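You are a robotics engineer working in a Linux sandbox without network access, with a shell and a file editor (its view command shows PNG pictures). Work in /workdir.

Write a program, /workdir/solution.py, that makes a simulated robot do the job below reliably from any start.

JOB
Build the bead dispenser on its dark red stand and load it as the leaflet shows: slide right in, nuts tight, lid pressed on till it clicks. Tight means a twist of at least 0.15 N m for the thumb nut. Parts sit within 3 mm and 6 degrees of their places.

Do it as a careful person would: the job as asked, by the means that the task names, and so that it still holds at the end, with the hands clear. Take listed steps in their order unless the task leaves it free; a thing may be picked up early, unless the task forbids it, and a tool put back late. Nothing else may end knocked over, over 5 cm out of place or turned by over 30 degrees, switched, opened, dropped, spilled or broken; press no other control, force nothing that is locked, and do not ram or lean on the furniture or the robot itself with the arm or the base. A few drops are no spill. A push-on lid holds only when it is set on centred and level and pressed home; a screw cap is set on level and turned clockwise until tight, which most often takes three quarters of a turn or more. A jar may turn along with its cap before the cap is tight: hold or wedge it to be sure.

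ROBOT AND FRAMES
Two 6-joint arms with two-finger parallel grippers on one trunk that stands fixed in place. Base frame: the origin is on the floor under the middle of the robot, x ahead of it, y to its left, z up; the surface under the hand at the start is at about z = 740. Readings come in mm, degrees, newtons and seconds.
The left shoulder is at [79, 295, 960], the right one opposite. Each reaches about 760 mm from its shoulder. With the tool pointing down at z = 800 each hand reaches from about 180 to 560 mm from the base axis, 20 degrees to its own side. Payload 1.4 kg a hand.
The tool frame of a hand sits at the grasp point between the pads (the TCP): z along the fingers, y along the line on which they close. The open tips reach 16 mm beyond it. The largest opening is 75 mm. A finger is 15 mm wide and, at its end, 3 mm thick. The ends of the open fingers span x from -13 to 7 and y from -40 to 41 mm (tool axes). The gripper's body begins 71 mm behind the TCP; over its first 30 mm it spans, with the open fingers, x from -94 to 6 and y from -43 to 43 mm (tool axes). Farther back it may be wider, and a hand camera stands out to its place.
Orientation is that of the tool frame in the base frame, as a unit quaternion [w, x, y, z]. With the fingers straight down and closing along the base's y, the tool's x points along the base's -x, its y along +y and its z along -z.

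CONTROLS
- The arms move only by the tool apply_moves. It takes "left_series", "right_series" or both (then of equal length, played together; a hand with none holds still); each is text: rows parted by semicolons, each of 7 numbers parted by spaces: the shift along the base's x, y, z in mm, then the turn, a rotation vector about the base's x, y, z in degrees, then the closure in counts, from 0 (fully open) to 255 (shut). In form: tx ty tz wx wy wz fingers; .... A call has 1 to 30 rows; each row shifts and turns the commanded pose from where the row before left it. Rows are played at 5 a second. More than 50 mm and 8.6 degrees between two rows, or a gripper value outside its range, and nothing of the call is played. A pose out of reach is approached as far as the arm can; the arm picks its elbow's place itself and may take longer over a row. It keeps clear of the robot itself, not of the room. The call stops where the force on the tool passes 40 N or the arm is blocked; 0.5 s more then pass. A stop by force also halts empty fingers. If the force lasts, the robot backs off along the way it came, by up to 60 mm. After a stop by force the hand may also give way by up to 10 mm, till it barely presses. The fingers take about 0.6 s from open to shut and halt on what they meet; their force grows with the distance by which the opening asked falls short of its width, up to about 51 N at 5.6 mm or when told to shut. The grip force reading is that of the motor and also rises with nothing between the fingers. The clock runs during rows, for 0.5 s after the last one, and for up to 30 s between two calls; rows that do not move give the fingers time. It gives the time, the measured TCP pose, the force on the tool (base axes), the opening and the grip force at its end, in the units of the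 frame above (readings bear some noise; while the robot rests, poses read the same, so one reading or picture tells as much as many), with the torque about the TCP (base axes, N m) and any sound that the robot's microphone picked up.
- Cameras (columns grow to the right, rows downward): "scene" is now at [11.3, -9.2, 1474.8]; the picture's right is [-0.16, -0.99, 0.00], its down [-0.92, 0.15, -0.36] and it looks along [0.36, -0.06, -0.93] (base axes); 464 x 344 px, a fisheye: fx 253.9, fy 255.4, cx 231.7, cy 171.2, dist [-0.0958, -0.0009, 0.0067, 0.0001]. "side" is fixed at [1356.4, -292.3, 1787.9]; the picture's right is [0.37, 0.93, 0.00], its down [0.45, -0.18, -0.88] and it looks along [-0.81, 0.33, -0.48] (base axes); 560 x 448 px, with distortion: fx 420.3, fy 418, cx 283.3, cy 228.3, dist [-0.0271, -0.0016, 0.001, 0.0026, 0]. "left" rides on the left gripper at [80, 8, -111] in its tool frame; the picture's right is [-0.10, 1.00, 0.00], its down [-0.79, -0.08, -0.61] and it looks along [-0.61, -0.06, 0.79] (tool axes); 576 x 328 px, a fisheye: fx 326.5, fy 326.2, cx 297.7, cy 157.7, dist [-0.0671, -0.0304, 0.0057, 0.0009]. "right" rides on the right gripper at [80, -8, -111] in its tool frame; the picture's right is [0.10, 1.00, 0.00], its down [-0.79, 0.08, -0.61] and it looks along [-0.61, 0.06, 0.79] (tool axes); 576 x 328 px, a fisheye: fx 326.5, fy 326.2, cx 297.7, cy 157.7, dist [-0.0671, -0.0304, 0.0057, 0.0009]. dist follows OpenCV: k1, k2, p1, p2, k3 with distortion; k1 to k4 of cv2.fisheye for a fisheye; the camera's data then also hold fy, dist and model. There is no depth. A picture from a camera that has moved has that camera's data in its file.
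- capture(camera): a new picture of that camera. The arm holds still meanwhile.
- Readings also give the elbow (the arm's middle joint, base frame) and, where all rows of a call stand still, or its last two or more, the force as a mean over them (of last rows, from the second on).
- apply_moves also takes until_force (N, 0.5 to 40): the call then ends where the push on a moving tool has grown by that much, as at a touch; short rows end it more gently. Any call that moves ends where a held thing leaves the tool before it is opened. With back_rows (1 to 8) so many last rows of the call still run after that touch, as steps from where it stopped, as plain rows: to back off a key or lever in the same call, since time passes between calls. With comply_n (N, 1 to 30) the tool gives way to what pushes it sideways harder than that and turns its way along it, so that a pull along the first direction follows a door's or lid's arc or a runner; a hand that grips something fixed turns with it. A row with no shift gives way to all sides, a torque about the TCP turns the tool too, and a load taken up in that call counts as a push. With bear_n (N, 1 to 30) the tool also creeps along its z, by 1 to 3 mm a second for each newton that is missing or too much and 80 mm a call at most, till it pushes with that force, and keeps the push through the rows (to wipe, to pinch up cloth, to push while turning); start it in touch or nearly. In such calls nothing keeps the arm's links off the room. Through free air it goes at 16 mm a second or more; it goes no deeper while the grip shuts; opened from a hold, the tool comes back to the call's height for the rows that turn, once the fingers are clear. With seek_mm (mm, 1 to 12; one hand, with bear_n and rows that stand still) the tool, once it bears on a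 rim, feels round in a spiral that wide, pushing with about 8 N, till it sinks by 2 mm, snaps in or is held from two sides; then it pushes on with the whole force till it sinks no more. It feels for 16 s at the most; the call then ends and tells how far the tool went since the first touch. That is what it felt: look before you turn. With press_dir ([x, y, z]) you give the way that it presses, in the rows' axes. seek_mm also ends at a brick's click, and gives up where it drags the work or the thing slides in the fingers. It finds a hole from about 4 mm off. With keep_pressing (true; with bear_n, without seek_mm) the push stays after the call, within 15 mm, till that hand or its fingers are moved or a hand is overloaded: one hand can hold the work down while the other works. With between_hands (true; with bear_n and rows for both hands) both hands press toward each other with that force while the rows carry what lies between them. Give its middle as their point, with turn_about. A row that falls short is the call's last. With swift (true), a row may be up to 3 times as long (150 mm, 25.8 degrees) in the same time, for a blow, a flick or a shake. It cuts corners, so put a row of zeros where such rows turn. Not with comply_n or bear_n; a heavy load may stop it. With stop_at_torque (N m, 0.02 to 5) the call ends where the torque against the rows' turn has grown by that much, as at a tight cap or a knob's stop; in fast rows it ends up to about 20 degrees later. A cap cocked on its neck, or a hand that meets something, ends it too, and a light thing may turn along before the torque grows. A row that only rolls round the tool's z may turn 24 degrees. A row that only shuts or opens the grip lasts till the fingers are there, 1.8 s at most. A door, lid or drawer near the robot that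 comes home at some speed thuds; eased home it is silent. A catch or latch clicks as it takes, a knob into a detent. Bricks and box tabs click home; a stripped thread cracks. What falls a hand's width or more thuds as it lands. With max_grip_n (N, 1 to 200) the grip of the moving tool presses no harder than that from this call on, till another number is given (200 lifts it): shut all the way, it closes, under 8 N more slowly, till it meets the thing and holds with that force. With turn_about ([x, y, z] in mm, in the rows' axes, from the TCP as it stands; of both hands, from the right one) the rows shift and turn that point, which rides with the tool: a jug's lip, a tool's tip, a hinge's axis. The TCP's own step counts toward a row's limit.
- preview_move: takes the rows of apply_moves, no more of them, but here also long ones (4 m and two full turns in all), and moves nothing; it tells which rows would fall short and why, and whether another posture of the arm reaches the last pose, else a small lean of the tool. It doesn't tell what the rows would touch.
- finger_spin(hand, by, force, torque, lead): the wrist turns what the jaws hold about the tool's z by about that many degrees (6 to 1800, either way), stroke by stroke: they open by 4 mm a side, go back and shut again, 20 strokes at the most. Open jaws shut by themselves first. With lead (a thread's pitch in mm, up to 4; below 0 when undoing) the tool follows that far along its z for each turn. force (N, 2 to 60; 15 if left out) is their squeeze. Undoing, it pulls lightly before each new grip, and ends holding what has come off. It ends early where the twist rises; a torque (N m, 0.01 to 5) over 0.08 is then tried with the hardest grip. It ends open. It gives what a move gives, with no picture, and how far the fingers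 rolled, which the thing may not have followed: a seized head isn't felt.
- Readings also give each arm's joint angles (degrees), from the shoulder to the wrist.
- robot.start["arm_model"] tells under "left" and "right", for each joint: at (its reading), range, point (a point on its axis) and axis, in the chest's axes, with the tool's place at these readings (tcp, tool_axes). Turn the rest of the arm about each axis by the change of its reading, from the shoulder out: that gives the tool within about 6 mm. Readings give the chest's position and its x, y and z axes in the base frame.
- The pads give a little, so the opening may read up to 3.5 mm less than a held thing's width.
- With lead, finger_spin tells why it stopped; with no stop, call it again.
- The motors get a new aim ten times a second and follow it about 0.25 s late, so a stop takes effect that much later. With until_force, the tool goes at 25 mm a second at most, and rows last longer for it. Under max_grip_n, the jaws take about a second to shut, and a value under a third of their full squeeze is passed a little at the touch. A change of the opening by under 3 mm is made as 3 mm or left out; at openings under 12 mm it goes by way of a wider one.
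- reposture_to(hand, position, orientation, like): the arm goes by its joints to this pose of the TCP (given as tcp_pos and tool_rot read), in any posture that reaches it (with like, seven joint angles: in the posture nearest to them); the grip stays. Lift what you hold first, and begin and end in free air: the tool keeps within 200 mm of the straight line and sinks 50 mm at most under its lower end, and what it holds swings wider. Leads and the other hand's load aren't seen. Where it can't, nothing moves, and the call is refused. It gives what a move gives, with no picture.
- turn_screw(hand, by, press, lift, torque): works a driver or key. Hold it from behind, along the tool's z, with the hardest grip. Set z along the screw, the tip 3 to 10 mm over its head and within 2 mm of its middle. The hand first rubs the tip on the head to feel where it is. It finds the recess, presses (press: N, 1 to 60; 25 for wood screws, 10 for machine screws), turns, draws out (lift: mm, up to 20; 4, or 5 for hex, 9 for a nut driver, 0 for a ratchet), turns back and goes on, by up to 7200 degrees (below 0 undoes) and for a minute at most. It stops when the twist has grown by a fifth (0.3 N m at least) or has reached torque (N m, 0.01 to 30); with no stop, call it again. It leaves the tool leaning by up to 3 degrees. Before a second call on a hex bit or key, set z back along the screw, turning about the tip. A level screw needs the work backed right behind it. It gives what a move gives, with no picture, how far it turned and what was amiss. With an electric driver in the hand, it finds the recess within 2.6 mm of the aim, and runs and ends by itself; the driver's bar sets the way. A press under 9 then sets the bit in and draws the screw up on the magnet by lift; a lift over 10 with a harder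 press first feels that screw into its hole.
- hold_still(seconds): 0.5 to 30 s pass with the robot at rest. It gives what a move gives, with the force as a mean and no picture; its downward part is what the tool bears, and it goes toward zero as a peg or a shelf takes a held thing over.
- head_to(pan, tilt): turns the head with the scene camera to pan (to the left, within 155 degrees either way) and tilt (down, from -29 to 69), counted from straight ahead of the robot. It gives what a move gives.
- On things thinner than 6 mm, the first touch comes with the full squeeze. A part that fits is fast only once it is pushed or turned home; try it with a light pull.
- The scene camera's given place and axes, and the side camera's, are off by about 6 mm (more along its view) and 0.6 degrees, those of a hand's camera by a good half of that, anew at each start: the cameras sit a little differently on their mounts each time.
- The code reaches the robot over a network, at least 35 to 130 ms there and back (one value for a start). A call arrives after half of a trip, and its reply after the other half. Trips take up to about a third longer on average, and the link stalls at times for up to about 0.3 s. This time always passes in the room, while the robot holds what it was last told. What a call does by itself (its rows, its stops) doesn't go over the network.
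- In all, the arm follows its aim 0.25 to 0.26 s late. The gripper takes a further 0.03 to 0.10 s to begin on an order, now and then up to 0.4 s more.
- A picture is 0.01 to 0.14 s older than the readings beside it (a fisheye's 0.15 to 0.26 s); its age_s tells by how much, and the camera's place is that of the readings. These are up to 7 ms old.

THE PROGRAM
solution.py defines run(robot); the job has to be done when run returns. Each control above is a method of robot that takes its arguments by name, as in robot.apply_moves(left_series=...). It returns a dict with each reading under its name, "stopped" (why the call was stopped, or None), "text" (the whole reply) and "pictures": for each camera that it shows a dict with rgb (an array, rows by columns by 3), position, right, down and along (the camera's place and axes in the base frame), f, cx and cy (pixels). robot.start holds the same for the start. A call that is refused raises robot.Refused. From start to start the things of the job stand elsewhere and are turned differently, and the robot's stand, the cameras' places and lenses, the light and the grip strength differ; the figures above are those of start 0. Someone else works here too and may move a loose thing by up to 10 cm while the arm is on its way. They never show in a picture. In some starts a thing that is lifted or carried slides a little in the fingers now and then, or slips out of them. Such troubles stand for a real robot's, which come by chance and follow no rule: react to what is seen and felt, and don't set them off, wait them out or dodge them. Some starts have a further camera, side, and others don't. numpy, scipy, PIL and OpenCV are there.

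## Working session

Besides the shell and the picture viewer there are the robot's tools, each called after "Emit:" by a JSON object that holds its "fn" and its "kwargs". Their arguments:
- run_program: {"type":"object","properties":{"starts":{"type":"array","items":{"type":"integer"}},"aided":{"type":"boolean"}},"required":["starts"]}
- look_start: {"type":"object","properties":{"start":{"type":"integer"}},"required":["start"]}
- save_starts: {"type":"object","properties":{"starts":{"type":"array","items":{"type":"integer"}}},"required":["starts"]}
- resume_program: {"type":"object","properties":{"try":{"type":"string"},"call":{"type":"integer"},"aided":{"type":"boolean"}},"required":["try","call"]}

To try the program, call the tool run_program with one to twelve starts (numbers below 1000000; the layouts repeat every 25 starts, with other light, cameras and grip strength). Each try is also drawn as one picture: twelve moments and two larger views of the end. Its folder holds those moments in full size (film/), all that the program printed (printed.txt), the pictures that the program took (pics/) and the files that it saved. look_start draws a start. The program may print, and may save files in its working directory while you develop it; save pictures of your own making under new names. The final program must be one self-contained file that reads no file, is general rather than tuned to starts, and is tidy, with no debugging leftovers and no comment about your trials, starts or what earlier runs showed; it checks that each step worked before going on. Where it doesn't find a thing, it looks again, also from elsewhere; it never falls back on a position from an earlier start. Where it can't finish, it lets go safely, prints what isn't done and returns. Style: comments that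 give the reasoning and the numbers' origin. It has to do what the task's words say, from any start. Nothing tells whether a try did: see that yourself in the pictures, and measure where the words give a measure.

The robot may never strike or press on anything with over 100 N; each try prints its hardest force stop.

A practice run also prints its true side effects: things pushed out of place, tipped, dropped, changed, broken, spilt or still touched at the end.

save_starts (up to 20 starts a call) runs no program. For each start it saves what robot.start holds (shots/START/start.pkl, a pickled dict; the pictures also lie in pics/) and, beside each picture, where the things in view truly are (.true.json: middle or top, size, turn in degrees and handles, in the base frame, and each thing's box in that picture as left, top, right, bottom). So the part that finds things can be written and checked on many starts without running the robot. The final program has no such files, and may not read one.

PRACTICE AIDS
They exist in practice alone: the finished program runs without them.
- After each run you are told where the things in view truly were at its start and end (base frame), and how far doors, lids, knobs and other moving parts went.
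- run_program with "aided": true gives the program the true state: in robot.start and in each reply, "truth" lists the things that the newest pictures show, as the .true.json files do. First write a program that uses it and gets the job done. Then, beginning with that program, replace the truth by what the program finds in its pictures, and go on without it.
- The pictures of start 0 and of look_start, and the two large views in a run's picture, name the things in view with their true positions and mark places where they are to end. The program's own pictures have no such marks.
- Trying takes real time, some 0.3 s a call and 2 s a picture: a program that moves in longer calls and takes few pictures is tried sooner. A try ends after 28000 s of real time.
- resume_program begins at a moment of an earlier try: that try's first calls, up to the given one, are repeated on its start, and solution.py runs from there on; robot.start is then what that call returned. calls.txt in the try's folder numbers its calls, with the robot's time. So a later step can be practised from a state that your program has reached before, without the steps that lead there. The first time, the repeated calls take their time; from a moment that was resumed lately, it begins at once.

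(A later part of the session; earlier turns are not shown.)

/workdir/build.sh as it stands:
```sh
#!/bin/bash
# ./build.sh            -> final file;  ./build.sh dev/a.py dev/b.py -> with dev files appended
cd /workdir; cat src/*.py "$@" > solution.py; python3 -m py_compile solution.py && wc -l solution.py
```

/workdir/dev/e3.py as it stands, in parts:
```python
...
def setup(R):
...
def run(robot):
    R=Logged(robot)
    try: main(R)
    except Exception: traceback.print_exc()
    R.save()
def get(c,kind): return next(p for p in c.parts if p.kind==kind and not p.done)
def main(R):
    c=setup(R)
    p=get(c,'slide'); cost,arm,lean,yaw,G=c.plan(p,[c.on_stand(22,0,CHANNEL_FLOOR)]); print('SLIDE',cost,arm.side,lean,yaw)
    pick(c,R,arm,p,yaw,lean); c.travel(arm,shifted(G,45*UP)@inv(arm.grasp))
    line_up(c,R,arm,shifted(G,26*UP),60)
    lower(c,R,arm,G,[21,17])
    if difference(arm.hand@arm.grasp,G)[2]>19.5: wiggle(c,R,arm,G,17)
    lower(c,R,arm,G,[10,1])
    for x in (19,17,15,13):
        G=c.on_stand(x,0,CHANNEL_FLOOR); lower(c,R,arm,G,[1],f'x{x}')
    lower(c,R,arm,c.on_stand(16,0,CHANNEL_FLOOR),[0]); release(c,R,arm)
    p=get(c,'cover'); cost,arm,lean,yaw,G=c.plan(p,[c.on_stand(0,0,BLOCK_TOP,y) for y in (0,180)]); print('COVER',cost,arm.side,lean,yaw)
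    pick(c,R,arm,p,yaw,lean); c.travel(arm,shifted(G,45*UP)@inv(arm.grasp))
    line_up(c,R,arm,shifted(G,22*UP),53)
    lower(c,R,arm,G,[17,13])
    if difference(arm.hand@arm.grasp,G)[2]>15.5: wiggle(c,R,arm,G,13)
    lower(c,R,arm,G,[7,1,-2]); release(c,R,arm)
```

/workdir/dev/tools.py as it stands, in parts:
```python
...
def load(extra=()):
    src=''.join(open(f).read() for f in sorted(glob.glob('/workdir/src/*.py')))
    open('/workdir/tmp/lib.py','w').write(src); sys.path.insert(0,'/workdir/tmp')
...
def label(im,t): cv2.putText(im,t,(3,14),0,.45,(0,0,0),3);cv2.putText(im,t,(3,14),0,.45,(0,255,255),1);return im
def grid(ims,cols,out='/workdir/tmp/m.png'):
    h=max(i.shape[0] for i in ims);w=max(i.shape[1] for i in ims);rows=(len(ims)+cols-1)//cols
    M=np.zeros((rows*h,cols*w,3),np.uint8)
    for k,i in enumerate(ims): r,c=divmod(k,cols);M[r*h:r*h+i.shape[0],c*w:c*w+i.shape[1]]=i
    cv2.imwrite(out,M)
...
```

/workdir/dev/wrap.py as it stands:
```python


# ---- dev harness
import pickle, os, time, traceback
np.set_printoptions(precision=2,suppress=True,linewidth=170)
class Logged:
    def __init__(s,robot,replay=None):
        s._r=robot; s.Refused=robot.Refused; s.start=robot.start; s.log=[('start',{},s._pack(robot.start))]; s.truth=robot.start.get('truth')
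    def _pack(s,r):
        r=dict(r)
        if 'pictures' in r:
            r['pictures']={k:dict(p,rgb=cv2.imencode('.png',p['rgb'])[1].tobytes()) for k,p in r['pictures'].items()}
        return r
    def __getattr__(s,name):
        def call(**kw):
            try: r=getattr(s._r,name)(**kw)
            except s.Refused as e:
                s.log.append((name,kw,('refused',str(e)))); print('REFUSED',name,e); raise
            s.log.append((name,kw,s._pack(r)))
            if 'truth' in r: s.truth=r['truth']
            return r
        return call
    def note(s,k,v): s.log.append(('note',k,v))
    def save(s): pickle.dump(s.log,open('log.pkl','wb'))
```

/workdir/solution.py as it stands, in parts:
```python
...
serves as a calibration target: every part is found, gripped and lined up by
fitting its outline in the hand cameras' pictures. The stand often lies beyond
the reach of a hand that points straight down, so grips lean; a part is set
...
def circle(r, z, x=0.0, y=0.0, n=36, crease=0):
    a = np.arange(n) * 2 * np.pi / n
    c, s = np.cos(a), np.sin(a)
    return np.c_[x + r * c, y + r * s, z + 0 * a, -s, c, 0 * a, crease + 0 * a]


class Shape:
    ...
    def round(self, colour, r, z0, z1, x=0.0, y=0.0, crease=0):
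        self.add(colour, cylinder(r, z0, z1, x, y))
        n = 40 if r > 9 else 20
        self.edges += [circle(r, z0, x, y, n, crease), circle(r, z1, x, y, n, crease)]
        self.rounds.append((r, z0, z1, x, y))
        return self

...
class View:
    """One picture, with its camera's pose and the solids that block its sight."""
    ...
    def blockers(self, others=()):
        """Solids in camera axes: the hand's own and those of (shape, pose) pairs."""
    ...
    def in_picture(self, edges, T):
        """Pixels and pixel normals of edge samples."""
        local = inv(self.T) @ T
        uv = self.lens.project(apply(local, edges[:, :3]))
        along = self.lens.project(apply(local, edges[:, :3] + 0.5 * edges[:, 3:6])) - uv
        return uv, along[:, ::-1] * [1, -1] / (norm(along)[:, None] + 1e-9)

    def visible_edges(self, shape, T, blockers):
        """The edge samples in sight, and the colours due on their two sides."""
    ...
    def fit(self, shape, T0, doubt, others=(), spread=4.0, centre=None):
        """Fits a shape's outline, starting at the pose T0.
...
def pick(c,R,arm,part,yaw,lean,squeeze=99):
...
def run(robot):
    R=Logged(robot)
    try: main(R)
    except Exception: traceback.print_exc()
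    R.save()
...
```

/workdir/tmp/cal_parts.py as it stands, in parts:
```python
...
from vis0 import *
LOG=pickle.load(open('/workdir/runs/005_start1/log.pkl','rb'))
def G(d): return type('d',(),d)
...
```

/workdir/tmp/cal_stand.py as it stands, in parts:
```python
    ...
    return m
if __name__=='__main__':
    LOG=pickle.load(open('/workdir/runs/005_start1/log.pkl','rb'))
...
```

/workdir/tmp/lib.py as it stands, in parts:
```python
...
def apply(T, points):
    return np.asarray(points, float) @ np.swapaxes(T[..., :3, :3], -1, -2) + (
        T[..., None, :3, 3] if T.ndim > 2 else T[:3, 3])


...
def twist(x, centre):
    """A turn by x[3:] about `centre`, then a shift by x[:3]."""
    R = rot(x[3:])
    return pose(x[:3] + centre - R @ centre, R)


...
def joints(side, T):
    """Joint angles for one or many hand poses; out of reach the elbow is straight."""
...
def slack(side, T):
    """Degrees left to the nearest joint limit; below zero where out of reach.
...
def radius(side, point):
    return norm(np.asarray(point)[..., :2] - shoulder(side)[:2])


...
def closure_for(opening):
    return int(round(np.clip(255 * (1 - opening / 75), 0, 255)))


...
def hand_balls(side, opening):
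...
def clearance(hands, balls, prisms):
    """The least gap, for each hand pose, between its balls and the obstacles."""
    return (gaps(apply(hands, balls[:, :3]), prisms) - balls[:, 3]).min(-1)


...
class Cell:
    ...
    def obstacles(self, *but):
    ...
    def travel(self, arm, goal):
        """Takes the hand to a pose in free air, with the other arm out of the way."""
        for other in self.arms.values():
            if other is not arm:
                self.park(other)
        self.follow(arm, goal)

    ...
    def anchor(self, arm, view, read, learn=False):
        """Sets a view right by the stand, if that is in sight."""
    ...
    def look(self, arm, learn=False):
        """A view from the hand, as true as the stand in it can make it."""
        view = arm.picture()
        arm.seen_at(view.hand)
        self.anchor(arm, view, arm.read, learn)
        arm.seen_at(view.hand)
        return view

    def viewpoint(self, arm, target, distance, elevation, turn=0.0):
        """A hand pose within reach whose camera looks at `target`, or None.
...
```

```bash
cd /workdir; for s in 17 14 6; do sed '/^COVER/,$d' runs/007_start$s/printed.txt | cut -c1-210 | sed 's/None \[\]//; s/  */ /g' ; done | grep -v '^ res' | head -90; grep -h res runs/007*/printed.txt
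```

```text
stand [ 422.23 -370.75 740. ] -134.1030434065246 0.8659982895062975
left True mount [-7.43 -5.34 3.54 -0.15 0.04 0.13] off [-0.68 0.48 0.33 0.86 1.54 -1.08] stand [ 418.78 -369.31 740. ] -134.86422142615137
right True mount [-2.25 -4.91 1.41 0.01 0.08 0.1 ] off [-0.85 0.11 0.09 0.58 -3.21 -4.53] stand [ 411.78 -371.21 740. ] -135.3659630171046
SLIDE 0.0 right 0 165
 refit slide 0.91 90 [-3.17 3.8 0.95 0.43 0.11 -0.73] anchor 0.0 0 [([443.0, -5.0, 759.0], -41.0, 0, [740.0, 777.0])]
 refit slide 0.91 79 [-0.21 0.28 1.31 0.62 0.18 -0.15] anchor 0.0 0 [([443.0, -5.0, 759.0], -41.0, 0, [740.0, 777.0])]
 settle True [-0.44 -0.32 -0.07 -0.12 0.11 0.17]
 refit 0.94 64 [ 0.81 -0.86 1.47 0.59 0.36 -0.25] [ 0.9 -1.23 -0.26 -0.16 -0.12 0.29]
 closed t50.5 lag [ 0.06 0.01 -0.77 0.18 -0.08 -0.29] F [-5.0, -3.5, 0.5] Tq [0.01, -0.02, 0.08] op 14.2 54.5 
 off -0.0828023367165649
 lifted t51.8 lag [ 0.31 0.64 2.87 0.35 -0.14 -0.11] F [1.8, 0.9, -3.7] Tq [-0.01, -0.05, 0.0] op 14.2 55.3 
 inhand 0.86 29 [-1.71 1.4 0.24 0.28 0.12 0.41] [([443.0, -5.0, 794.0], -41.0, 0, [775.0, 812.0])]
 line 0.94 90 held 1.0 10 [-0.09 0.06 -0.07 -0.05 0.09 0.13] err [ 0.71 -1.56 20.9 0.25 -0.17 0.08]
 settle False
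 line 0.95 87 held 1.0 10 [-0.09 0.05 -0.08 -0.05 0.1 0.13] err [ 1.33 -0.59 0. 0.02 -0.08 0.06]
 settle True
 line 0.95 86 held 1.0 10 [-0.09 0.05 -0.09 -0.06 0.1 0.13] err [-0.4 -0.15 -0.26 0.06 0.07 0.05]
 z 21 [-0.75 -0.5 22.64 -0.01 0.05 -0.13] down t67.3 lag [-0.33 0.15 -0.91 -0.15 -0.31 -0.07] F [-0.4, 0.6, 0.7] Tq [0.02, 0.05, 0.01] op 14.2 54.9 
 z 17 [-0.95 -0.68 18.44 -0.01 0.05 -0.13] down t68.1 lag [-0.13 0.33 -0.71 -0.15 -0.31 -0.07] F [-0.3, 0.7, 1.2] Tq [-0.02, 0.05, -0.03] op 14.2 54.5 
 z 10 [-1.16 -0.74 11.34 -0.01 0.04 -0.13] down t69.0 lag [ 0.08 0.4 -0.62 -0.15 -0.31 -0.07] F [-0.4, 1.0, 1.4] Tq [-0.01, 0.02, 0.03] op 14.2 55.5 
 z 1 [-1.07 0.19 3.05 0.01 -0.07 -0.01] down t70.0 lag [-0.02 -0.45 -1.22 -0.18 -0.2 -0.18] F [0.1, 0.4, 0.7] Tq [0.03, 0.09, 0.01] op 14.2 54.3 
 z 1 [-1.61 -0.3 2.33 0.1 0.09 0.09] x19 t70.8 lag [ 0.38 0.18 -0.55 -0.26 -0.37 -0.29] F [-4.1, 0.3, -0.6] Tq [0.01, 0.01, 0.03] op 14.2 55.1 
 z 1 [-1.59 -0.43 2.13 0.08 0.22 -0.02] x17 t71.5 lag [ 0.35 0.21 -0.47 -0.24 -0.49 -0.17] F [-4.4, -0.1, -0.1] Tq [-0.03, 0.03, 0.04] op 14.2 55.3 
 z 1 [-1.75 -0.35 2.34 0.08 0.24 -0.02] x15 t72.3 lag [ 0.5 0.14 -0.68 -0.24 -0.51 -0.17] F [-3.4, 0.8, -0.1] Tq [0.0, 0.06, 0.08] op 14.2 55.4 
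 z 1 [-2.28 -0.89 2.34 0.05 0.36 -0.02] x13 t73.0 lag [ 0.97 0.67 -0.8 -0.21 -0.64 -0.17] F [-4.4, 0.6, -0.1] Tq [0.01, -0.03, 0.03] op 14.2 54.7 
 z 0 [-1. -0.63 0.4 -0.12 0.08 -0.38] down t73.8 lag [ 0.06 0.05 0.22 -0.04 -0.33 0.18] F [4.5, -0.4, 1.5] Tq [0.15, -0.11, 0.02] op 14.2 54.7 
 open t75.3 lag [ 0.41 0.14 0.13 -0.12 0.01 0.29] F [4.0, -0.3, -0.2] Tq [-0.03, -0.01, 0.05] op 24.3 0.0 
 after 0.98 47 [17.76 -0.02 59.52] [0.64 0.21 0.04] [([401.0, -384.0, 819.0], -135.0, 0, [800.0, 837.0])]
stand [502.97 77.88 740. ] -89.80934546436885 0.8834682190176282
left True mount [-0.75 0.14 0.63 -0.04 0.05 -0.09] off [-0.04 -0.06 0.34 1.03 0.17 -2.4 ] stand [500.17 80.8 740. ] -90.6770147567447
right True mount [-6.14 -1.39 4.08 0.04 0.02 -0.14] off [ 2.11 0.24 -0.36 -3.54 0.66 1.46] stand [511. 96.05 740. ] -88.66630751582996
SLIDE 4.980440894931051 left 20 30
 refit slide 0.93 54 [-6.57 13.24 -0.29 -0.14 0.4 1.41] anchor 0.0 0 [([291.0, 345.0, 759.0], 80.0, 0, [740.0, 777.0])]
 refit slide 0.91 53 [-0.92 1.55 -1.11 -0.15 0.41 0.21] anchor 0.0 0 [([291.0, 345.0, 759.0], 80.0, 0, [740.0, 777.0])]
 settle True [-0.31 0.16 1.14 0.09 -0.26 -0.02]
 refit 0.92 60 [ 0.5 -0.71 -0.95 0.19 0.62 0.04] [ 0.89 -0.25 -0.19 -0.5 -0.59 0.07]
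 closed t53.6 lag [ 0.76 0.24 -1.17 0.02 -0.22 0.03] F [2.1, 0.9, 2.9] Tq [-0.02, 0.07, 0.0] op 14.7 56.6 
 off -1.0900396185030807
 lifted t55.0 lag [ 0.42 0.42 1.11 -0.03 0.16 0.03] F [0.1, 0.8, -3.3] Tq [0.03, -0.02, 0.05] op 14.7 56.9 
 inhand 0.97 36 [ 0.31 0.29 1.29 -0.9 -1.14 0.55] [([291.0, 346.0, 797.0], 80.0, 1, [778.0, 816.0])]
 line 0.0 0 held 0.87 35 [ 0.14 -0.13 -0.16 -0.18 0.07 -0.12] err [-1.16 0.74 16. 0.23 0.54 0.3 ]
 settle True
 line 0.82 15 held 0.88 28 [0.01 0.01 0.04 0.01 0. 0.02] err [ 1.34 0.46 0.09 0.09 -0.12 0.17]
 settle True
 line 0.84 15 held 0.88 28 [-0.04 0.02 0.03 0.03 0.09 0.01] err [ 1.33 0.46 0.24 0.11 -0.04 0.18]
 settle True
 z 21 [-0.08 0.15 22.16 -0.04 -0.15 0.13] down t69.2 lag [ 1.37 0.12 0.49 -0.02 -0.36 -0.2 ] F [6.9, -5.9, 2.8] Tq [0.17, 0.07, 0.05] op 14.7 57.0 
 z 17 [ 0.19 0.29 18.39 -0.01 -0.29 0.25] down t70.0 lag [ 1.05 0.01 0.29 -0.04 -0.22 -0.33] F [3.1, -1.3, 0.1] Tq [0.0, 0.06, -0.01] op 14.7 56.9 
 z 10 [ 0.38 0.5 12.99 -0.01 -0.29 0.25] down t70.9 lag [ 0.86 -0.19 -1.31 -0.04 -0.22 -0.33] F [-1.4, -0.9, 1.6] Tq [-0.03, 0.03, 0.05] op 14.7 56.9 
 z 1 [ 0.33 0.37 4.93 -0.06 -0.39 0.26] down t71.9 lag [ 0.96 -0.09 -2.31 0.02 -0.12 -0.34] F [0.6, -1.0, 1.0] Tq [0.02, 0.08, 0.04] op 14.7 56.9 
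 z 1 [ 1.05 -0.81 1.92 -0.07 -0.36 0.42] x19 t72.7 lag [ 0.1 1.12 0.68 0.03 -0.15 -0.49] F [5.6, -5.0, 2.6] Tq [0.21, 0.04, 0.06] op 14.7 56.8 
 z 1 [ 1.22 -1.82 2.01 -0.08 -0.38 0.36] x17 t73.5 lag [ 0.03 2.14 0.57 0.04 -0.14 -0.44] F [6.8, -6.0, 1.1] Tq [0.2, 0.1, 0.12] op 14.7 56.7 
 z 1 [ 0.98 -1.45 1.72 -0.09 -0.38 0.36] x15 t74.2 lag [ 0.27 1.75 0.86 0.05 -0.14 -0.44] F [6.0, -5.0, -0.2] Tq [0.09, 0.05, 0.06] op 14.7 56.9 
 z 1 [ 1.4 -3.36 2.11 -0.39 -0.47 0.35] x13 t75.0 lag [-0.01 3.51 0.14 0.36 -0.06 -0.42] F [5.5, -6.1, 0.7] Tq [0.26, 0.0, 0.08] op 14.7 56.6 
 z 0 [ 1.19 -0.91 1.68 -0.32 -0.38 0.24] down t75.8 lag [ 0.16 1.08 -0.34 0.28 -0.14 -0.31] F [-6.1, 3.3, -0.8] Tq [-0.06, -0.04, 0.05] op 14.7 57.2 
 open t77.3 lag [ 0.57 1.59 -0.65 0.39 -0.18 -0.24] F [0.3, 0.3, 0.2] Tq [0.02, 0.0, 0.01] op 23.7 0.1 
 after 0.98 39 [18.17 1.03 61.1 ] [0.98 0.42 0.83] [([505.0, 62.0, 819.0], -90.0, 0, [800.0, 837.0])]
stand [565.75 119.03 740. ] -89.94614447834928 0.8625767811864347
left True mount [-1.16 5.41 -1.49 -0.09 0.05 -0.07] off [ 1.48 0.22 -0.4 -1.5 3.19 -5.66] stand [562.75 131.26 740. ] -90.18067212175951
right True mount [ 3.43 1.96 0.15 -0.05 0.01 -0.03] off [-1.68 0.26 0.48 1.78 -0.44 -1.06] stand [556.82 120.95 740. ] -90.6895002000882
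SLIDE 6.0 left 30 35
 refit slide 0.92 50 [ 6.39 -6.35 -0.83 0.2 0.16 -0.43] anchor 0.83 89 [([459.0, 402.0, 759.0], -57.0, 0, [740.0, 777.0])]
 refit slide 0.93 60 [ 1.7 -2.52 -2.09 0.17 0.44 -0.21] anchor 0.9 43 [([459.0, 402.0, 759.0], -57.0, 0, [740.0, 777.0])]
 settle True [-0.57 -0.35 0.23 0.22 0.18 -0.25]
 refit 0.99 67 [-0.57 -0.04 -2.59 0.02 0.51 0.09] [-0.65 -1.02 0.58 0.11 0.23 -0.07]
 closed t56.4 lag [ 1.45 0.52 -0.94 -0.01 -0.34 0.27] F [-3.0, -0.5, 2.1] Tq [0.02, 0.0, -0.04] op 14.5 58.4 
 off 1.1780071235493637
 lifted t57.8 lag [ 2.51 0.38 2.06 0.17 -0.23 0.16] F [-0.5, 0.5, -3.5] Tq [0.01, -0.08, -0.06] op 14.5 58.2 
 inhand 0.98 46 [-0.59 0.77 0.16 -0.11 1.88 -0.25] [([457.0, 401.0, 795.0], -58.0, 0, [776.0, 814.0])]
 line 0.0 0 held 0.98 47 [ 0.13 -0.08 -0.09 0.04 0.08 -0.01] err [-2.08 -0.96 21.05 -0.23 0.34 -0.14]
 settle False
 line 0.91 8 held 0.98 46 [ 0.06 0.26 0.26 0.17 -0.51 0. ] err [-0.22 -1.09 1.61 -0.02 -0.43 0.24]
 settle True
 line 0.91 8 held 0.98 45 [ 0.07 0.03 0.05 0.01 -0.03 -0.04] err [ 0.5 -0.67 1.02 0.03 -0.09 -0.04]
 settle True
 z 21 [-0.5 0.83 20.84 -0.07 0.05 -0.11] down t78.1 lag [ 1.95 -0.39 -0.91 0.21 -0.28 0.09] F [6.8, -3.5, 2.2] Tq [0.26, 0.0, 0.05] op 14.5 58.5 
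 z 17 [-0.91 0.3 18.46 0.02 0. -0.08] down t78.9 lag [ 2.34 0.2 -2.41 0.11 -0.24 0.06] F [-4.1, 0.1, 2.9] Tq [0.26, -0.13, 0.06] op 14.5 58.9 
 z 10 [-1.37 0.54 11. 0. 0.23 0.45] down t79.9 lag [ 2.13 -0.01 -2. 0.11 -0.49 -0.46] F [-0.1, 0.2, 2.1] Tq [0.03, 0.06, 0.08] op 14.5 57.5 
 z 1 [-1.12 1.16 2.18 0.03 0.06 0.45] down t80.9 lag [ 2. -0.62 -2.1 0.07 -0.31 -0.45] F [1.2, -0.6, 1.0] Tq [0.03, 0.11, 0.08] op 14.5 57.6 
 z 1 [-0.86 0.7 0.48 0.05 0.07 0.44] x19 t81.8 lag [ 1.72 -0.17 -0.38 0.06 -0.32 -0.45] F [2.2, -1.8, -0.2] Tq [-0.02, 0.07, 0.1] op 14.5 58.0 
 z 1 [-0.6 -0.2 -0.2 -0.12 0.04 0.53] x17 t82.6 lag [ 1.36 0.61 0.12 0.22 -0.29 -0.54] F [8.1, -4.1, -0.1] Tq [0.04, 0.06, 0.15] op 14.5 58.0 
 z 1 [-0.42 -1.83 -0.64 -0.31 0.14 0.47] x15 t83.4 lag [ 1.12 2.1 0.33 0.41 -0.39 -0.49] F [0.6, -2.4, -0.1] Tq [0.05, 0.01, 0.19] op 14.5 58.4 
 z 1 [-0.34 -3.61 -0.48 -0.73 0.11 0.52] x13 t84.3 lag [ 0.96 3.61 -0.29 0.82 -0.35 -0.54] F [6.9, -4.7, 0.7] Tq [0.12, 0.0, 0.23] op 14.5 58.3 
 z 0 [-0.53 -1.77 -1.05 -0.77 0.22 0.33] down t85.1 lag [ 1.36 1.78 -0.81 0.88 -0.44 -0.36] F [-9.1, 2.4, -0.9] Tq [-0.22, -0.04, 0.1] op 14.5 58.0 
 open t86.4 lag [ 0.84 0.92 -1.08 0.3 -0.16 -0.18] F [1.1, -0.7, 0.5] Tq [-0.05, 0.05, 0.05] op 24.5 0.0 
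 after 0.92 39 [20.94 -0.79 59.88] [-0.22 0.03 0.94] [([555.0, 112.0, 819.0], -90.0, 0, [800.0, 837.0])]
  res left [-0.4  -0.38 -0.33  0.19 -0.1   0.08]
  res left [-0.25 -1.33  0.36 -0.03 -0.21 -0.03]
  res left [ 0.11  2.05  0.18 -0.13 -0.18  0.05]
  res right [-0.76  0.76 -0.65 -0.31  0.35 -0.06]
  res right [ 1.83  0.69  0.22 -0.28  0.51 -0.17]
  res right [-0.66 -1.06  0.79 -0.07  0.77  0.06]
  res left [-1.45  0.59 -0.57  0.79  0.54 -0.18]
  res left [-0.12 -0.24  0.48  0.32  0.57  0.03]
  res left [ 0.86  0.7   0.42  0.18  0.03 -0.06]
  res right [-0.12  0.28  0.32 -0.09 -0.1  -0.02]
  res right [-0.64 -1.11 -0.25  0.02  0.15 -0.11]
  res right [ 0.47  0.95  0.12 -0.27 -0.27  0.17]
  res left [-0.04 -0.27 -0.52 -0.03  0.07 -0.01]
  res left [ 0.4   0.37  0.08  0.12 -0.17 -0.02]
  res left [ 0.06  0.06  0.51 -0.37  0.35 -0.09]
  res right [-0.93  0.96 -0.32  0.16  0.16  0.29]
  res right [ 1.24 -1.92 -0.22 -0.21 -0.39 -0.23]
  res right [-1.37 -0.19  1.05  0.04  0.58  0.02]
```

```bash
cd /workdir; cat > dev/replay.py <<'E'
"""replay.py RUN [--src FILE] : re-runs a logged try offline; collects views with their fits in VIEWS."""
import sys,pickle,types,io,contextlib,os,numpy as np,cv2
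np.set_printoptions(precision=2,suppress=True,linewidth=170)
def unpack(r):
    r=dict(r)
    if 'pictures' in r: r['pictures']={k:dict(p,rgb=cv2.imdecode(np.frombuffer(p['rgb'],np.uint8),1)) for k,p in r['pictures'].items()}
    return r
class End(BaseException): pass
class Fake:
    class Refused(Exception): pass
    def __init__(s,log): s.L=[e for e in log if e[0]!='note']; s.start=unpack(s.L[0][2]); s.i=0
    def __getattr__(s,name):
        def call(**kw):
            s.i+=1
            if s.i>=len(s.L): raise End('log ends')
            n,k,r=s.L[s.i]
            if n!=name: raise End(f'diverged at call {s.i}: {name} vs {n}')
            if isinstance(r,tuple): raise s.Refused(r[1])
            return unpack(r)
        return call
def replay(run,src=None,quiet=True,upto=None):
    m=types.ModuleType('sol'); exec(compile(open(src or run+'/solution.py').read(),'sol','exec'),m.__dict__)
    fake=Fake(pickle.load(open(run+'/log.pkl','rb')))
    if upto: fake.L=fake.L[:upto+1]
    m.time=types.SimpleNamespace(sleep=lambda t:0,time=__import__('time').time,process_time=__import__('time').process_time)
    rec={}; init=m.View.__init__; fit=m.View.fit; cur=[None]
    def init2(s,picture,*a,**k): init(s,picture,*a,**k); s.call=fake.i; rec[fake.i]=dict(picture=picture,fits=[],T=s.T,hand=s.hand,opening=s.opening)
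    def fit2(s,shape,T0,doubt,others=(),*a,**k):
        f=fit(s,shape,T0,doubt,others,*a,**k); rec[s.call]['fits'].append((shape,T0,f,list(others),s.T,s.hand)); return f
    m.View.__init__=init2; m.View.fit=fit2; cwd=os.getcwd(); os.chdir('/tmp')
    try:
        with contextlib.redirect_stdout(io.StringIO() if quiet else sys.stdout): m.run(fake)
    except End as e: print(e)
    os.chdir(cwd); m.View.__init__=init; m.View.fit=fit
    return m,rec,fake
def overlay(m,r,call,s=1.5,minscore=0.0):
    v=m.View(r['picture'],r['T'],r['hand'],r['opening']); im=cv2.resize(r['picture']['rgb'][...,::-1],None,fx=s,fy=s,interpolation=cv2.INTER_CUBIC).copy()
    last={}
    for e in r['fits']:
        k=(id(e[0]),tuple(np.round(e[2].T[:2,3]/25))) if e[0].ball or len(e[0].solids)<4 else id(e[0])
        if k not in last or e[2].score*e[2].count**.5>=.95*last[k][2].score*last[k][2].count**.5: last[k]=e
    txt=str(call)
    for n,(shape,T0,f,others,T,hand) in enumerate(last.values()):
        if f.score<minscore: continue
        v.T,v.hand=T,hand; E,_=v.visible_edges(shape,f.T,v.blockers(others)); col=[(0,255,0),(255,255,0),(0,0,255),(255,0,255),(0,160,255)][n%5]
        if len(E):
            for u in v.in_picture(E,f.T)[0]: cv2.circle(im,tuple(np.round((u+.5)*s-.5).astype(int)),1,col,-1)
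        txt+=f' | {f.score:.2f}/{f.count}'
    if r['hand'] is not None: im=cv2.rotate(im,cv2.ROTATE_180).copy()
    cv2.putText(im,txt,(3,14),0,.45,(0,0,0),3);cv2.putText(im,txt,(3,14),0,.45,(0,255,255),1); return im
def grid(ims,cols,out='/workdir/tmp/m.png'):
    h=max(i.shape[0] for i in ims);w=max(i.shape[1] for i in ims);rows=(len(ims)+cols-1)//cols
    M=np.zeros((rows*h,cols*w,3),np.uint8)
    for k,i in enumerate(ims): r,c=divmod(k,cols);M[r*h:r*h+i.shape[0],c*w:c*w+i.shape[1]]=i
    cv2.imwrite(out,M)
if __name__=='__main__':
    # replay.py run scale cols idx,idx,... (indices into the list of pictures; a:b ranges)
    m,rec,f=replay(sys.argv[1]); calls=sorted(rec); print(calls); pick=[]
    for t in sys.argv[4].split(','):
        if ':' in t: a,b=t.split(':'); pick+=calls[int(a) if a else None:int(b) if b else None]
        elif t[0]=='c': pick.append(int(t[1:]))
        else: pick.append(calls[int(t)])
    grid([overlay(m,rec[c],c,float(sys.argv[2])) for c in pick],int(sys.argv[3]))
E
python3 dev/replay.py runs/007_start6 0.9 3 7:23
```

```text
[4, 6, 8, 10, 14, 16, 18, 21, 23, 26, 30, 32, 41, 49, 62, 64, 66, 69, 73, 75, 80, 85, 95]
```

View /workdir/tmp/m.png

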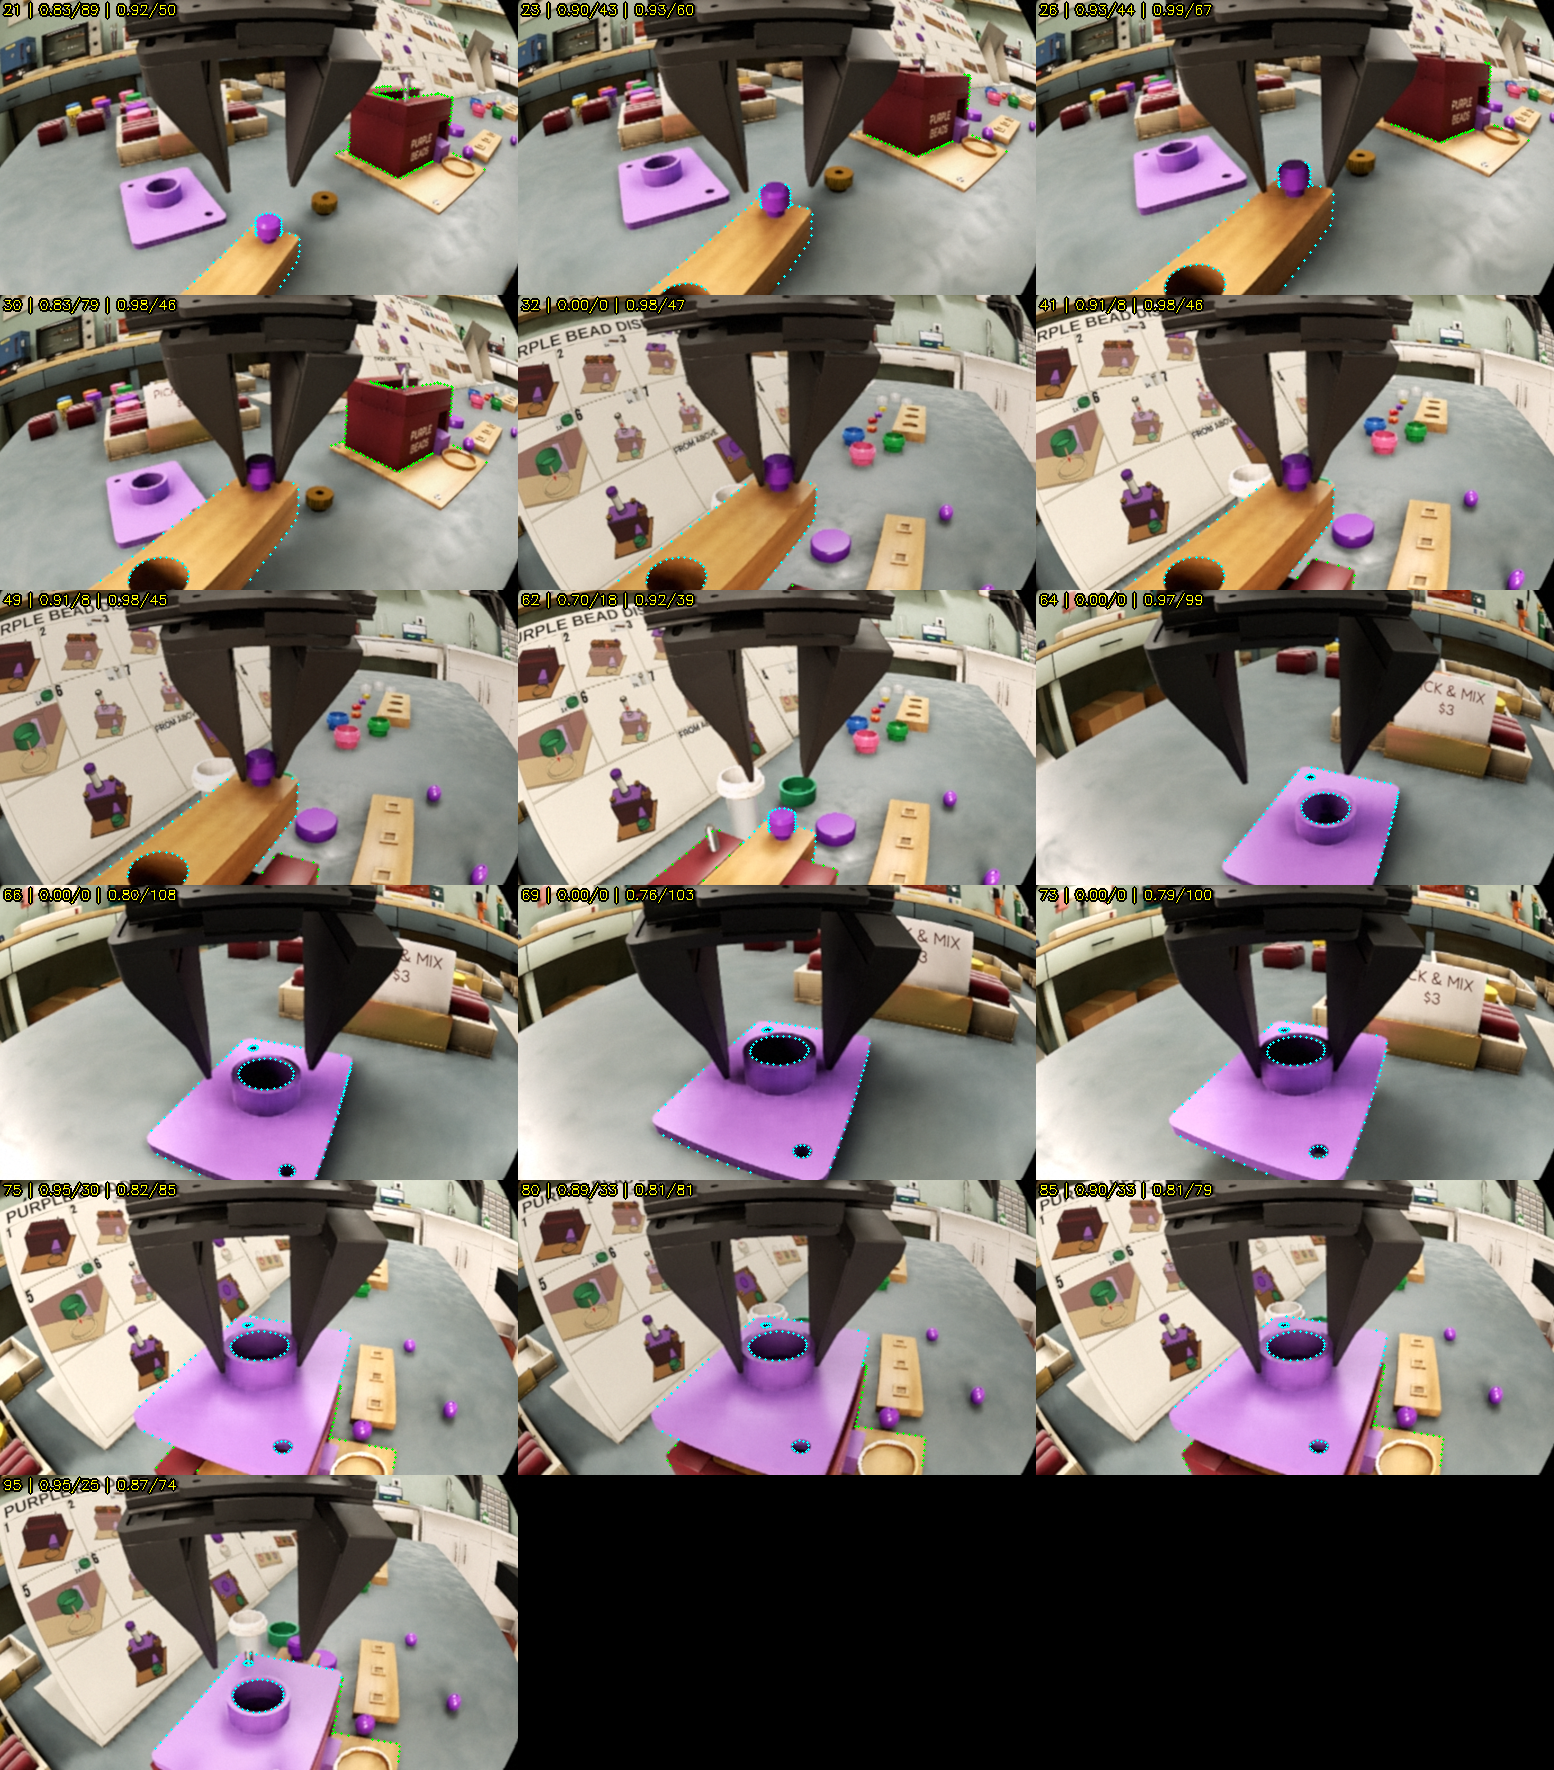

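```bash
cd /workdir; python3 - <<'E'
s=open('dev/e3.py').read()
a=s.index('def main(R)')
open('dev/common.py','w').write(s[:a])
open('dev/e3.py','w').write(s[a:])
s=open('dev/common.py').read()
s=s.replace('''    R=Logged(robot)
    try: main(R)
    except Exception: traceback.print_exc()
    R.save()''','''    import contextlib,sys
    R=Logged(robot)
    with open('out.txt','w') as f, contextlib.redirect_stdout(sys.stdout if type(robot).__name__=='Fake' else f):
        try: main(R)
        except Exception: traceback.print_exc(file=sys.stdout)
    R.save()''')
open('dev/common.py','w').write(s)
E
cat > dev/e4.py <<'E'
def main(R):
    c=setup(R); rng=np.random.default_rng(1); target=apply(c.stand,[0,-15,45])
    for arm in c.arms.values():
        P=[]; n=0
        while len(P)<24 and n<20000:
            n+=1
            T=c.viewpoint(arm,target+rng.uniform(-50,50,3)*[1,1,0],rng.uniform(200,600),rng.uniform(22,75),rng.uniform(-90,90))
            if T is None: continue
            if rng.random()<.3:
                cam=T@arm.mount; T=twist(np.r_[0,0,0,cam[:3,2]*rng.uniform(-30,30)],cam[:3,3])@T
            if slack(arm.side,T)>4 and clearance(T[None],hand_balls(arm.side,75),c.obstacles())[0]>40 and T[2,3]>830 and radius(arm.side,T[:3,3])>230: P.append(T)
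        print(arm.side,len(P),n)
        while P:
            q=joints(arm.side,arm.hand); T=P.pop(int(np.argmin([np.abs(joints(arm.side,T)-q).max() for T in P])))
            arm.closure=closure_for(rng.choice([20,40,75])); c.travel(arm,T); v=c.look(arm,learn=True); print(round(v.anchor.score,2),v.anchor.count,arm.offsets)
E
./build.sh dev/wrap.py dev/common.py dev/e4.py
```

```text
1195 solution.py
```

Emit:
{"fn": "run_program", "kwargs": {"starts": [14,6,17,5], "aided": true}}

```text
start 14: the program ran to its end; ended at 178 s after 116 calls; force stops 0; side effects: none; picture: runs/008_start14/film.png
truly, at the start (base frame, mm): dispenser slide middle [291.0, 345.0, 759.0], turned 80.0 degrees; dispenser cover middle [556.0, 239.0, 750.0], turned -178.0 degrees; dispenser tube middle [327.0, -252.0, 781.0], turned -106.0 degrees; catch cup middle [606.0, 29.0, 749.0], turned -134.0 degrees; gumball bead middle [517.0, -105.0, 764.0], turned -85.0 degrees; gumball bead middle [522.0, -155.0, 764.0], turned -85.0 degrees; gumball bead middle [547.0, -298.0, 750.0], turned 108.0 degrees; thumb nut middle [332.0, 221.0, 747.0], turned -155.0 degrees; thumb nut middle [329.0, 133.0, 747.0], turned -176.0 degrees; dispenser lid middle [602.0, -109.0, 746.0], turned 93.0 degrees; capsule cup middle [485.0, -398.0, 754.0], turned -90.0 degrees; puffy flower charm middle [544.0, -485.0, 746.0], turned -60.0 degrees; capsule cup middle [530.0, -326.0, 754.0], turned -90.0 degrees; puffy heart charm middle [555.0, -550.0, 746.0], turned -85.0 degrees; capsule cup middle [565.0, -400.0, 754.0], turned -90.0 degrees; puffy butterfly charm middle [551.0, -610.0, 746.0], turned -78.0 degrees
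truly, at the end (base frame, mm): dispenser slide middle [291.0, 345.0, 759.0], turned 80.0 degrees; dispenser cover middle [556.0, 239.0, 750.0], turned -178.0 degrees; dispenser tube middle [327.0, -252.0, 781.0], turned -106.0 degrees; catch cup middle [606.0, 29.0, 749.0], turned -134.0 degrees; gumball bead middle [517.0, -105.0, 764.0], turned -85.0 degrees; gumball bead middle [522.0, -155.0, 764.0], turned -85.0 degrees; gumball bead middle [547.0, -298.0, 750.0], turned 108.0 degrees; thumb nut middle [332.0, 221.0, 747.0], turned -155.0 degrees; thumb nut middle [329.0, 133.0, 747.0], turned -176.0 degrees; dispenser lid middle [602.0, -109.0, 746.0], turned 93.0 degrees; bead rest middle [522.0, -155.0, 747.0], turned -85.0 degrees; dispenser leaflet middle [751.0, -60.0, 873.0], turned -90.0 degrees

start 6: the program ran to its end; ended at 187 s after 116 calls; force stops 0; side effects: none; picture: runs/008_start6/film.png
truly, at the start (base frame, mm): dispenser slide middle [459.0, 402.0, 759.0], turned -57.0 degrees; dispenser cover middle [602.0, 404.0, 750.0], turned 3.0 degrees; dispenser tube middle [623.0, 4.0, 781.0], turned 101.0 degrees; catch cup middle [621.0, -98.0, 749.0], turned -79.0 degrees; gumball bead middle [488.0, 43.0, 750.0], turned 149.0 degrees; gumball bead middle [381.0, -11.0, 750.0], turned 134.0 degrees; gumball bead middle [435.0, -143.0, 750.0], turned -100.0 degrees; thumb nut middle [329.0, 240.0, 747.0], turned -69.0 degrees; thumb nut middle [520.0, 286.0, 747.0], turned -145.0 degrees; dispenser lid middle [556.0, -52.0, 746.0], turned -81.0 degrees; capsule cup middle [535.0, -348.0, 754.0], turned -90.0 degrees; puffy flower charm middle [594.0, -435.0, 746.0], turned -60.0 degrees; capsule cup middle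 [580.0, -275.0, 754.0], turned -90.0 degrees; capsule cup middle [615.0, -350.0, 754.0], turned -90.0 degrees; puffy heart charm middle [605.0, -500.0, 746.0], turned -85.0 degrees; puffy butterfly charm middle [601.0, -560.0, 746.0], turned -78.0 degrees
truly, at the end (base frame, mm): dispenser slide middle [459.0, 402.0, 759.0], turned -57.0 degrees; dispenser cover middle [602.0, 404.0, 750.0], turned 3.0 degrees; dispenser tube middle [623.0, 4.0, 781.0], turned 101.0 degrees; catch cup middle [621.0, -98.0, 749.0], turned -79.0 degrees; gumball bead middle [488.0, 43.0, 750.0], turned 149.0 degrees; gumball bead middle [381.0, -11.0, 750.0], turned 134.0 degrees; gumball bead middle [435.0, -143.0, 750.0], turned -100.0 degrees; thumb nut middle [329.0, 240.0, 747.0], turned -69.0 degrees; thumb nut middle [520.0, 286.0, 747.0], turned -145.0 degrees; dispenser lid middle [556.0, -52.0, 746.0], turned -81.0 degrees; bead rest middle [482.0, -45.0, 747.0], turned -86.0 degrees; capsule cup middle [580.0, -275.0, 754.0], turned -90.0 degrees; capsule cup middle [535.0, -348.0, 754.0], turned -90.0 degrees

start 17: the program ran to its end; ended at 172 s after 118 calls; force stops 0; side effects: none; picture: runs/008_start17/film.png
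truly, at the start (base frame, mm): dispenser slide middle [443.0, -5.0, 759.0], turned -41.0 degrees; dispenser cover middle [622.0, -198.0, 750.0], turned -134.0 degrees; dispenser tube middle [312.0, -568.0, 781.0], turned -179.0 degrees; catch cup middle [429.0, -471.0, 749.0], turned 89.0 degrees; gumball bead middle [291.0, -412.0, 762.0], turned 145.0 degrees; gumball bead middle [224.0, -370.0, 750.0], turned 89.0 degrees; gumball bead middle [149.0, -507.0, 750.0], turned -72.0 degrees; thumb nut middle [406.0, -145.0, 747.0], turned -140.0 degrees; thumb nut middle [555.0, -362.0, 747.0], turned 136.0 degrees; dispenser lid middle [264.0, -503.0, 746.0], turned -145.0 degrees; bead rest middle [226.0, -445.0, 747.0], turned -135.0 degrees; dispenser leaflet middle [494.0, -642.0, 873.0], turned -139.0 degrees
truly, at the end (base frame, mm): dispenser slide middle [443.0, -5.0, 759.0], turned -41.0 degrees; dispenser cover middle [622.0, -198.0, 750.0], turned -134.0 degrees; dispenser tube middle [312.0, -568.0, 781.0], turned -179.0 degrees; catch cup middle [429.0, -471.0, 749.0], turned 89.0 degrees; gumball bead middle [291.0, -412.0, 762.0], turned 145.0 degrees; gumball bead middle [224.0, -370.0, 750.0], turned 89.0 degrees; gumball bead middle [149.0, -507.0, 750.0], turned -72.0 degrees; thumb nut middle [406.0, -145.0, 747.0], turned -140.0 degrees; thumb nut middle [555.0, -362.0, 747.0], turned 136.0 degrees; dispenser lid middle [264.0, -503.0, 746.0], turned -145.0 degrees; bead rest middle [226.0, -445.0, 747.0], turned -135.0 degrees; dispenser leaflet middle [494.0, -642.0, 873.0], turned -139.0 degrees; finished sample tray middle [738.0, -399.0, 782.0], turned 45.0 degrees; capsule cup middle [145.0, -675.0, 754.0], turned -135.0 degrees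; price sign middle [581.0, -765.0, 791.0], turned 45.0 degrees

start 5: the program ran to its end; ended at 186 s after 115 calls; force stops 0; side effects: none; picture: runs/008_start5/film.png
truly, at the start (base frame, mm): dispenser slide middle [372.0, 205.0, 759.0], turned 133.0 degrees; dispenser cover middle [564.0, 185.0, 750.0], turned -129.0 degrees; dispenser tube middle [599.0, 32.0, 781.0], turned -90.0 degrees; catch cup middle [338.0, -22.0, 749.0], turned 53.0 degrees; gumball bead middle [442.0, 9.0, 754.0], turned -131.0 degrees; gumball bead middle [364.0, -208.0, 750.0], turned 92.0 degrees; gumball bead middle [396.0, -301.0, 750.0], turned 30.0 degrees; thumb nut middle [460.0, 131.0, 747.0], turned -64.0 degrees; thumb nut middle [608.0, 83.0, 747.0], turned -155.0 degrees; dispenser lid middle [536.0, -218.0, 746.0], turned 169.0 degrees; bead rest middle [438.0, -249.0, 747.0], turned -91.0 degrees
truly, at the end (base frame, mm): dispenser slide middle [372.0, 205.0, 759.0], turned 133.0 degrees; dispenser cover middle [564.0, 185.0, 750.0], turned -129.0 degrees; dispenser tube middle [599.0, 32.0, 781.0], turned -90.0 degrees; catch cup middle [338.0, -22.0, 749.0], turned 53.0 degrees; gumball bead middle [442.0, 9.0, 754.0], turned -131.0 degrees; gumball bead middle [364.0, -208.0, 750.0], turned 92.0 degrees; gumball bead middle [396.0, -301.0, 750.0], turned 30.0 degrees; thumb nut middle [460.0, 131.0, 747.0], turned -64.0 degrees; thumb nut middle [608.0, 83.0, 747.0], turned -155.0 degrees; dispenser lid middle [536.0, -218.0, 746.0], turned 169.0 degrees; bead rest middle [438.0, -249.0, 747.0], turned -91.0 degrees; capsule cup middle [530.0, -425.0, 754.0], turned -90.0 degrees; capsule cup middle [485.0, -498.0, 754.0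], turned -90.0 degrees; capsule cup middle [565.0, -500.0, 754.0], turned -90.0 degrees; puffy flower charm middle [544.0, -585.0, 746.0], turned -60.0 degrees; dispenser leaflet middle [745.0, -165.0, 873.0], turned -92.0 degrees
```

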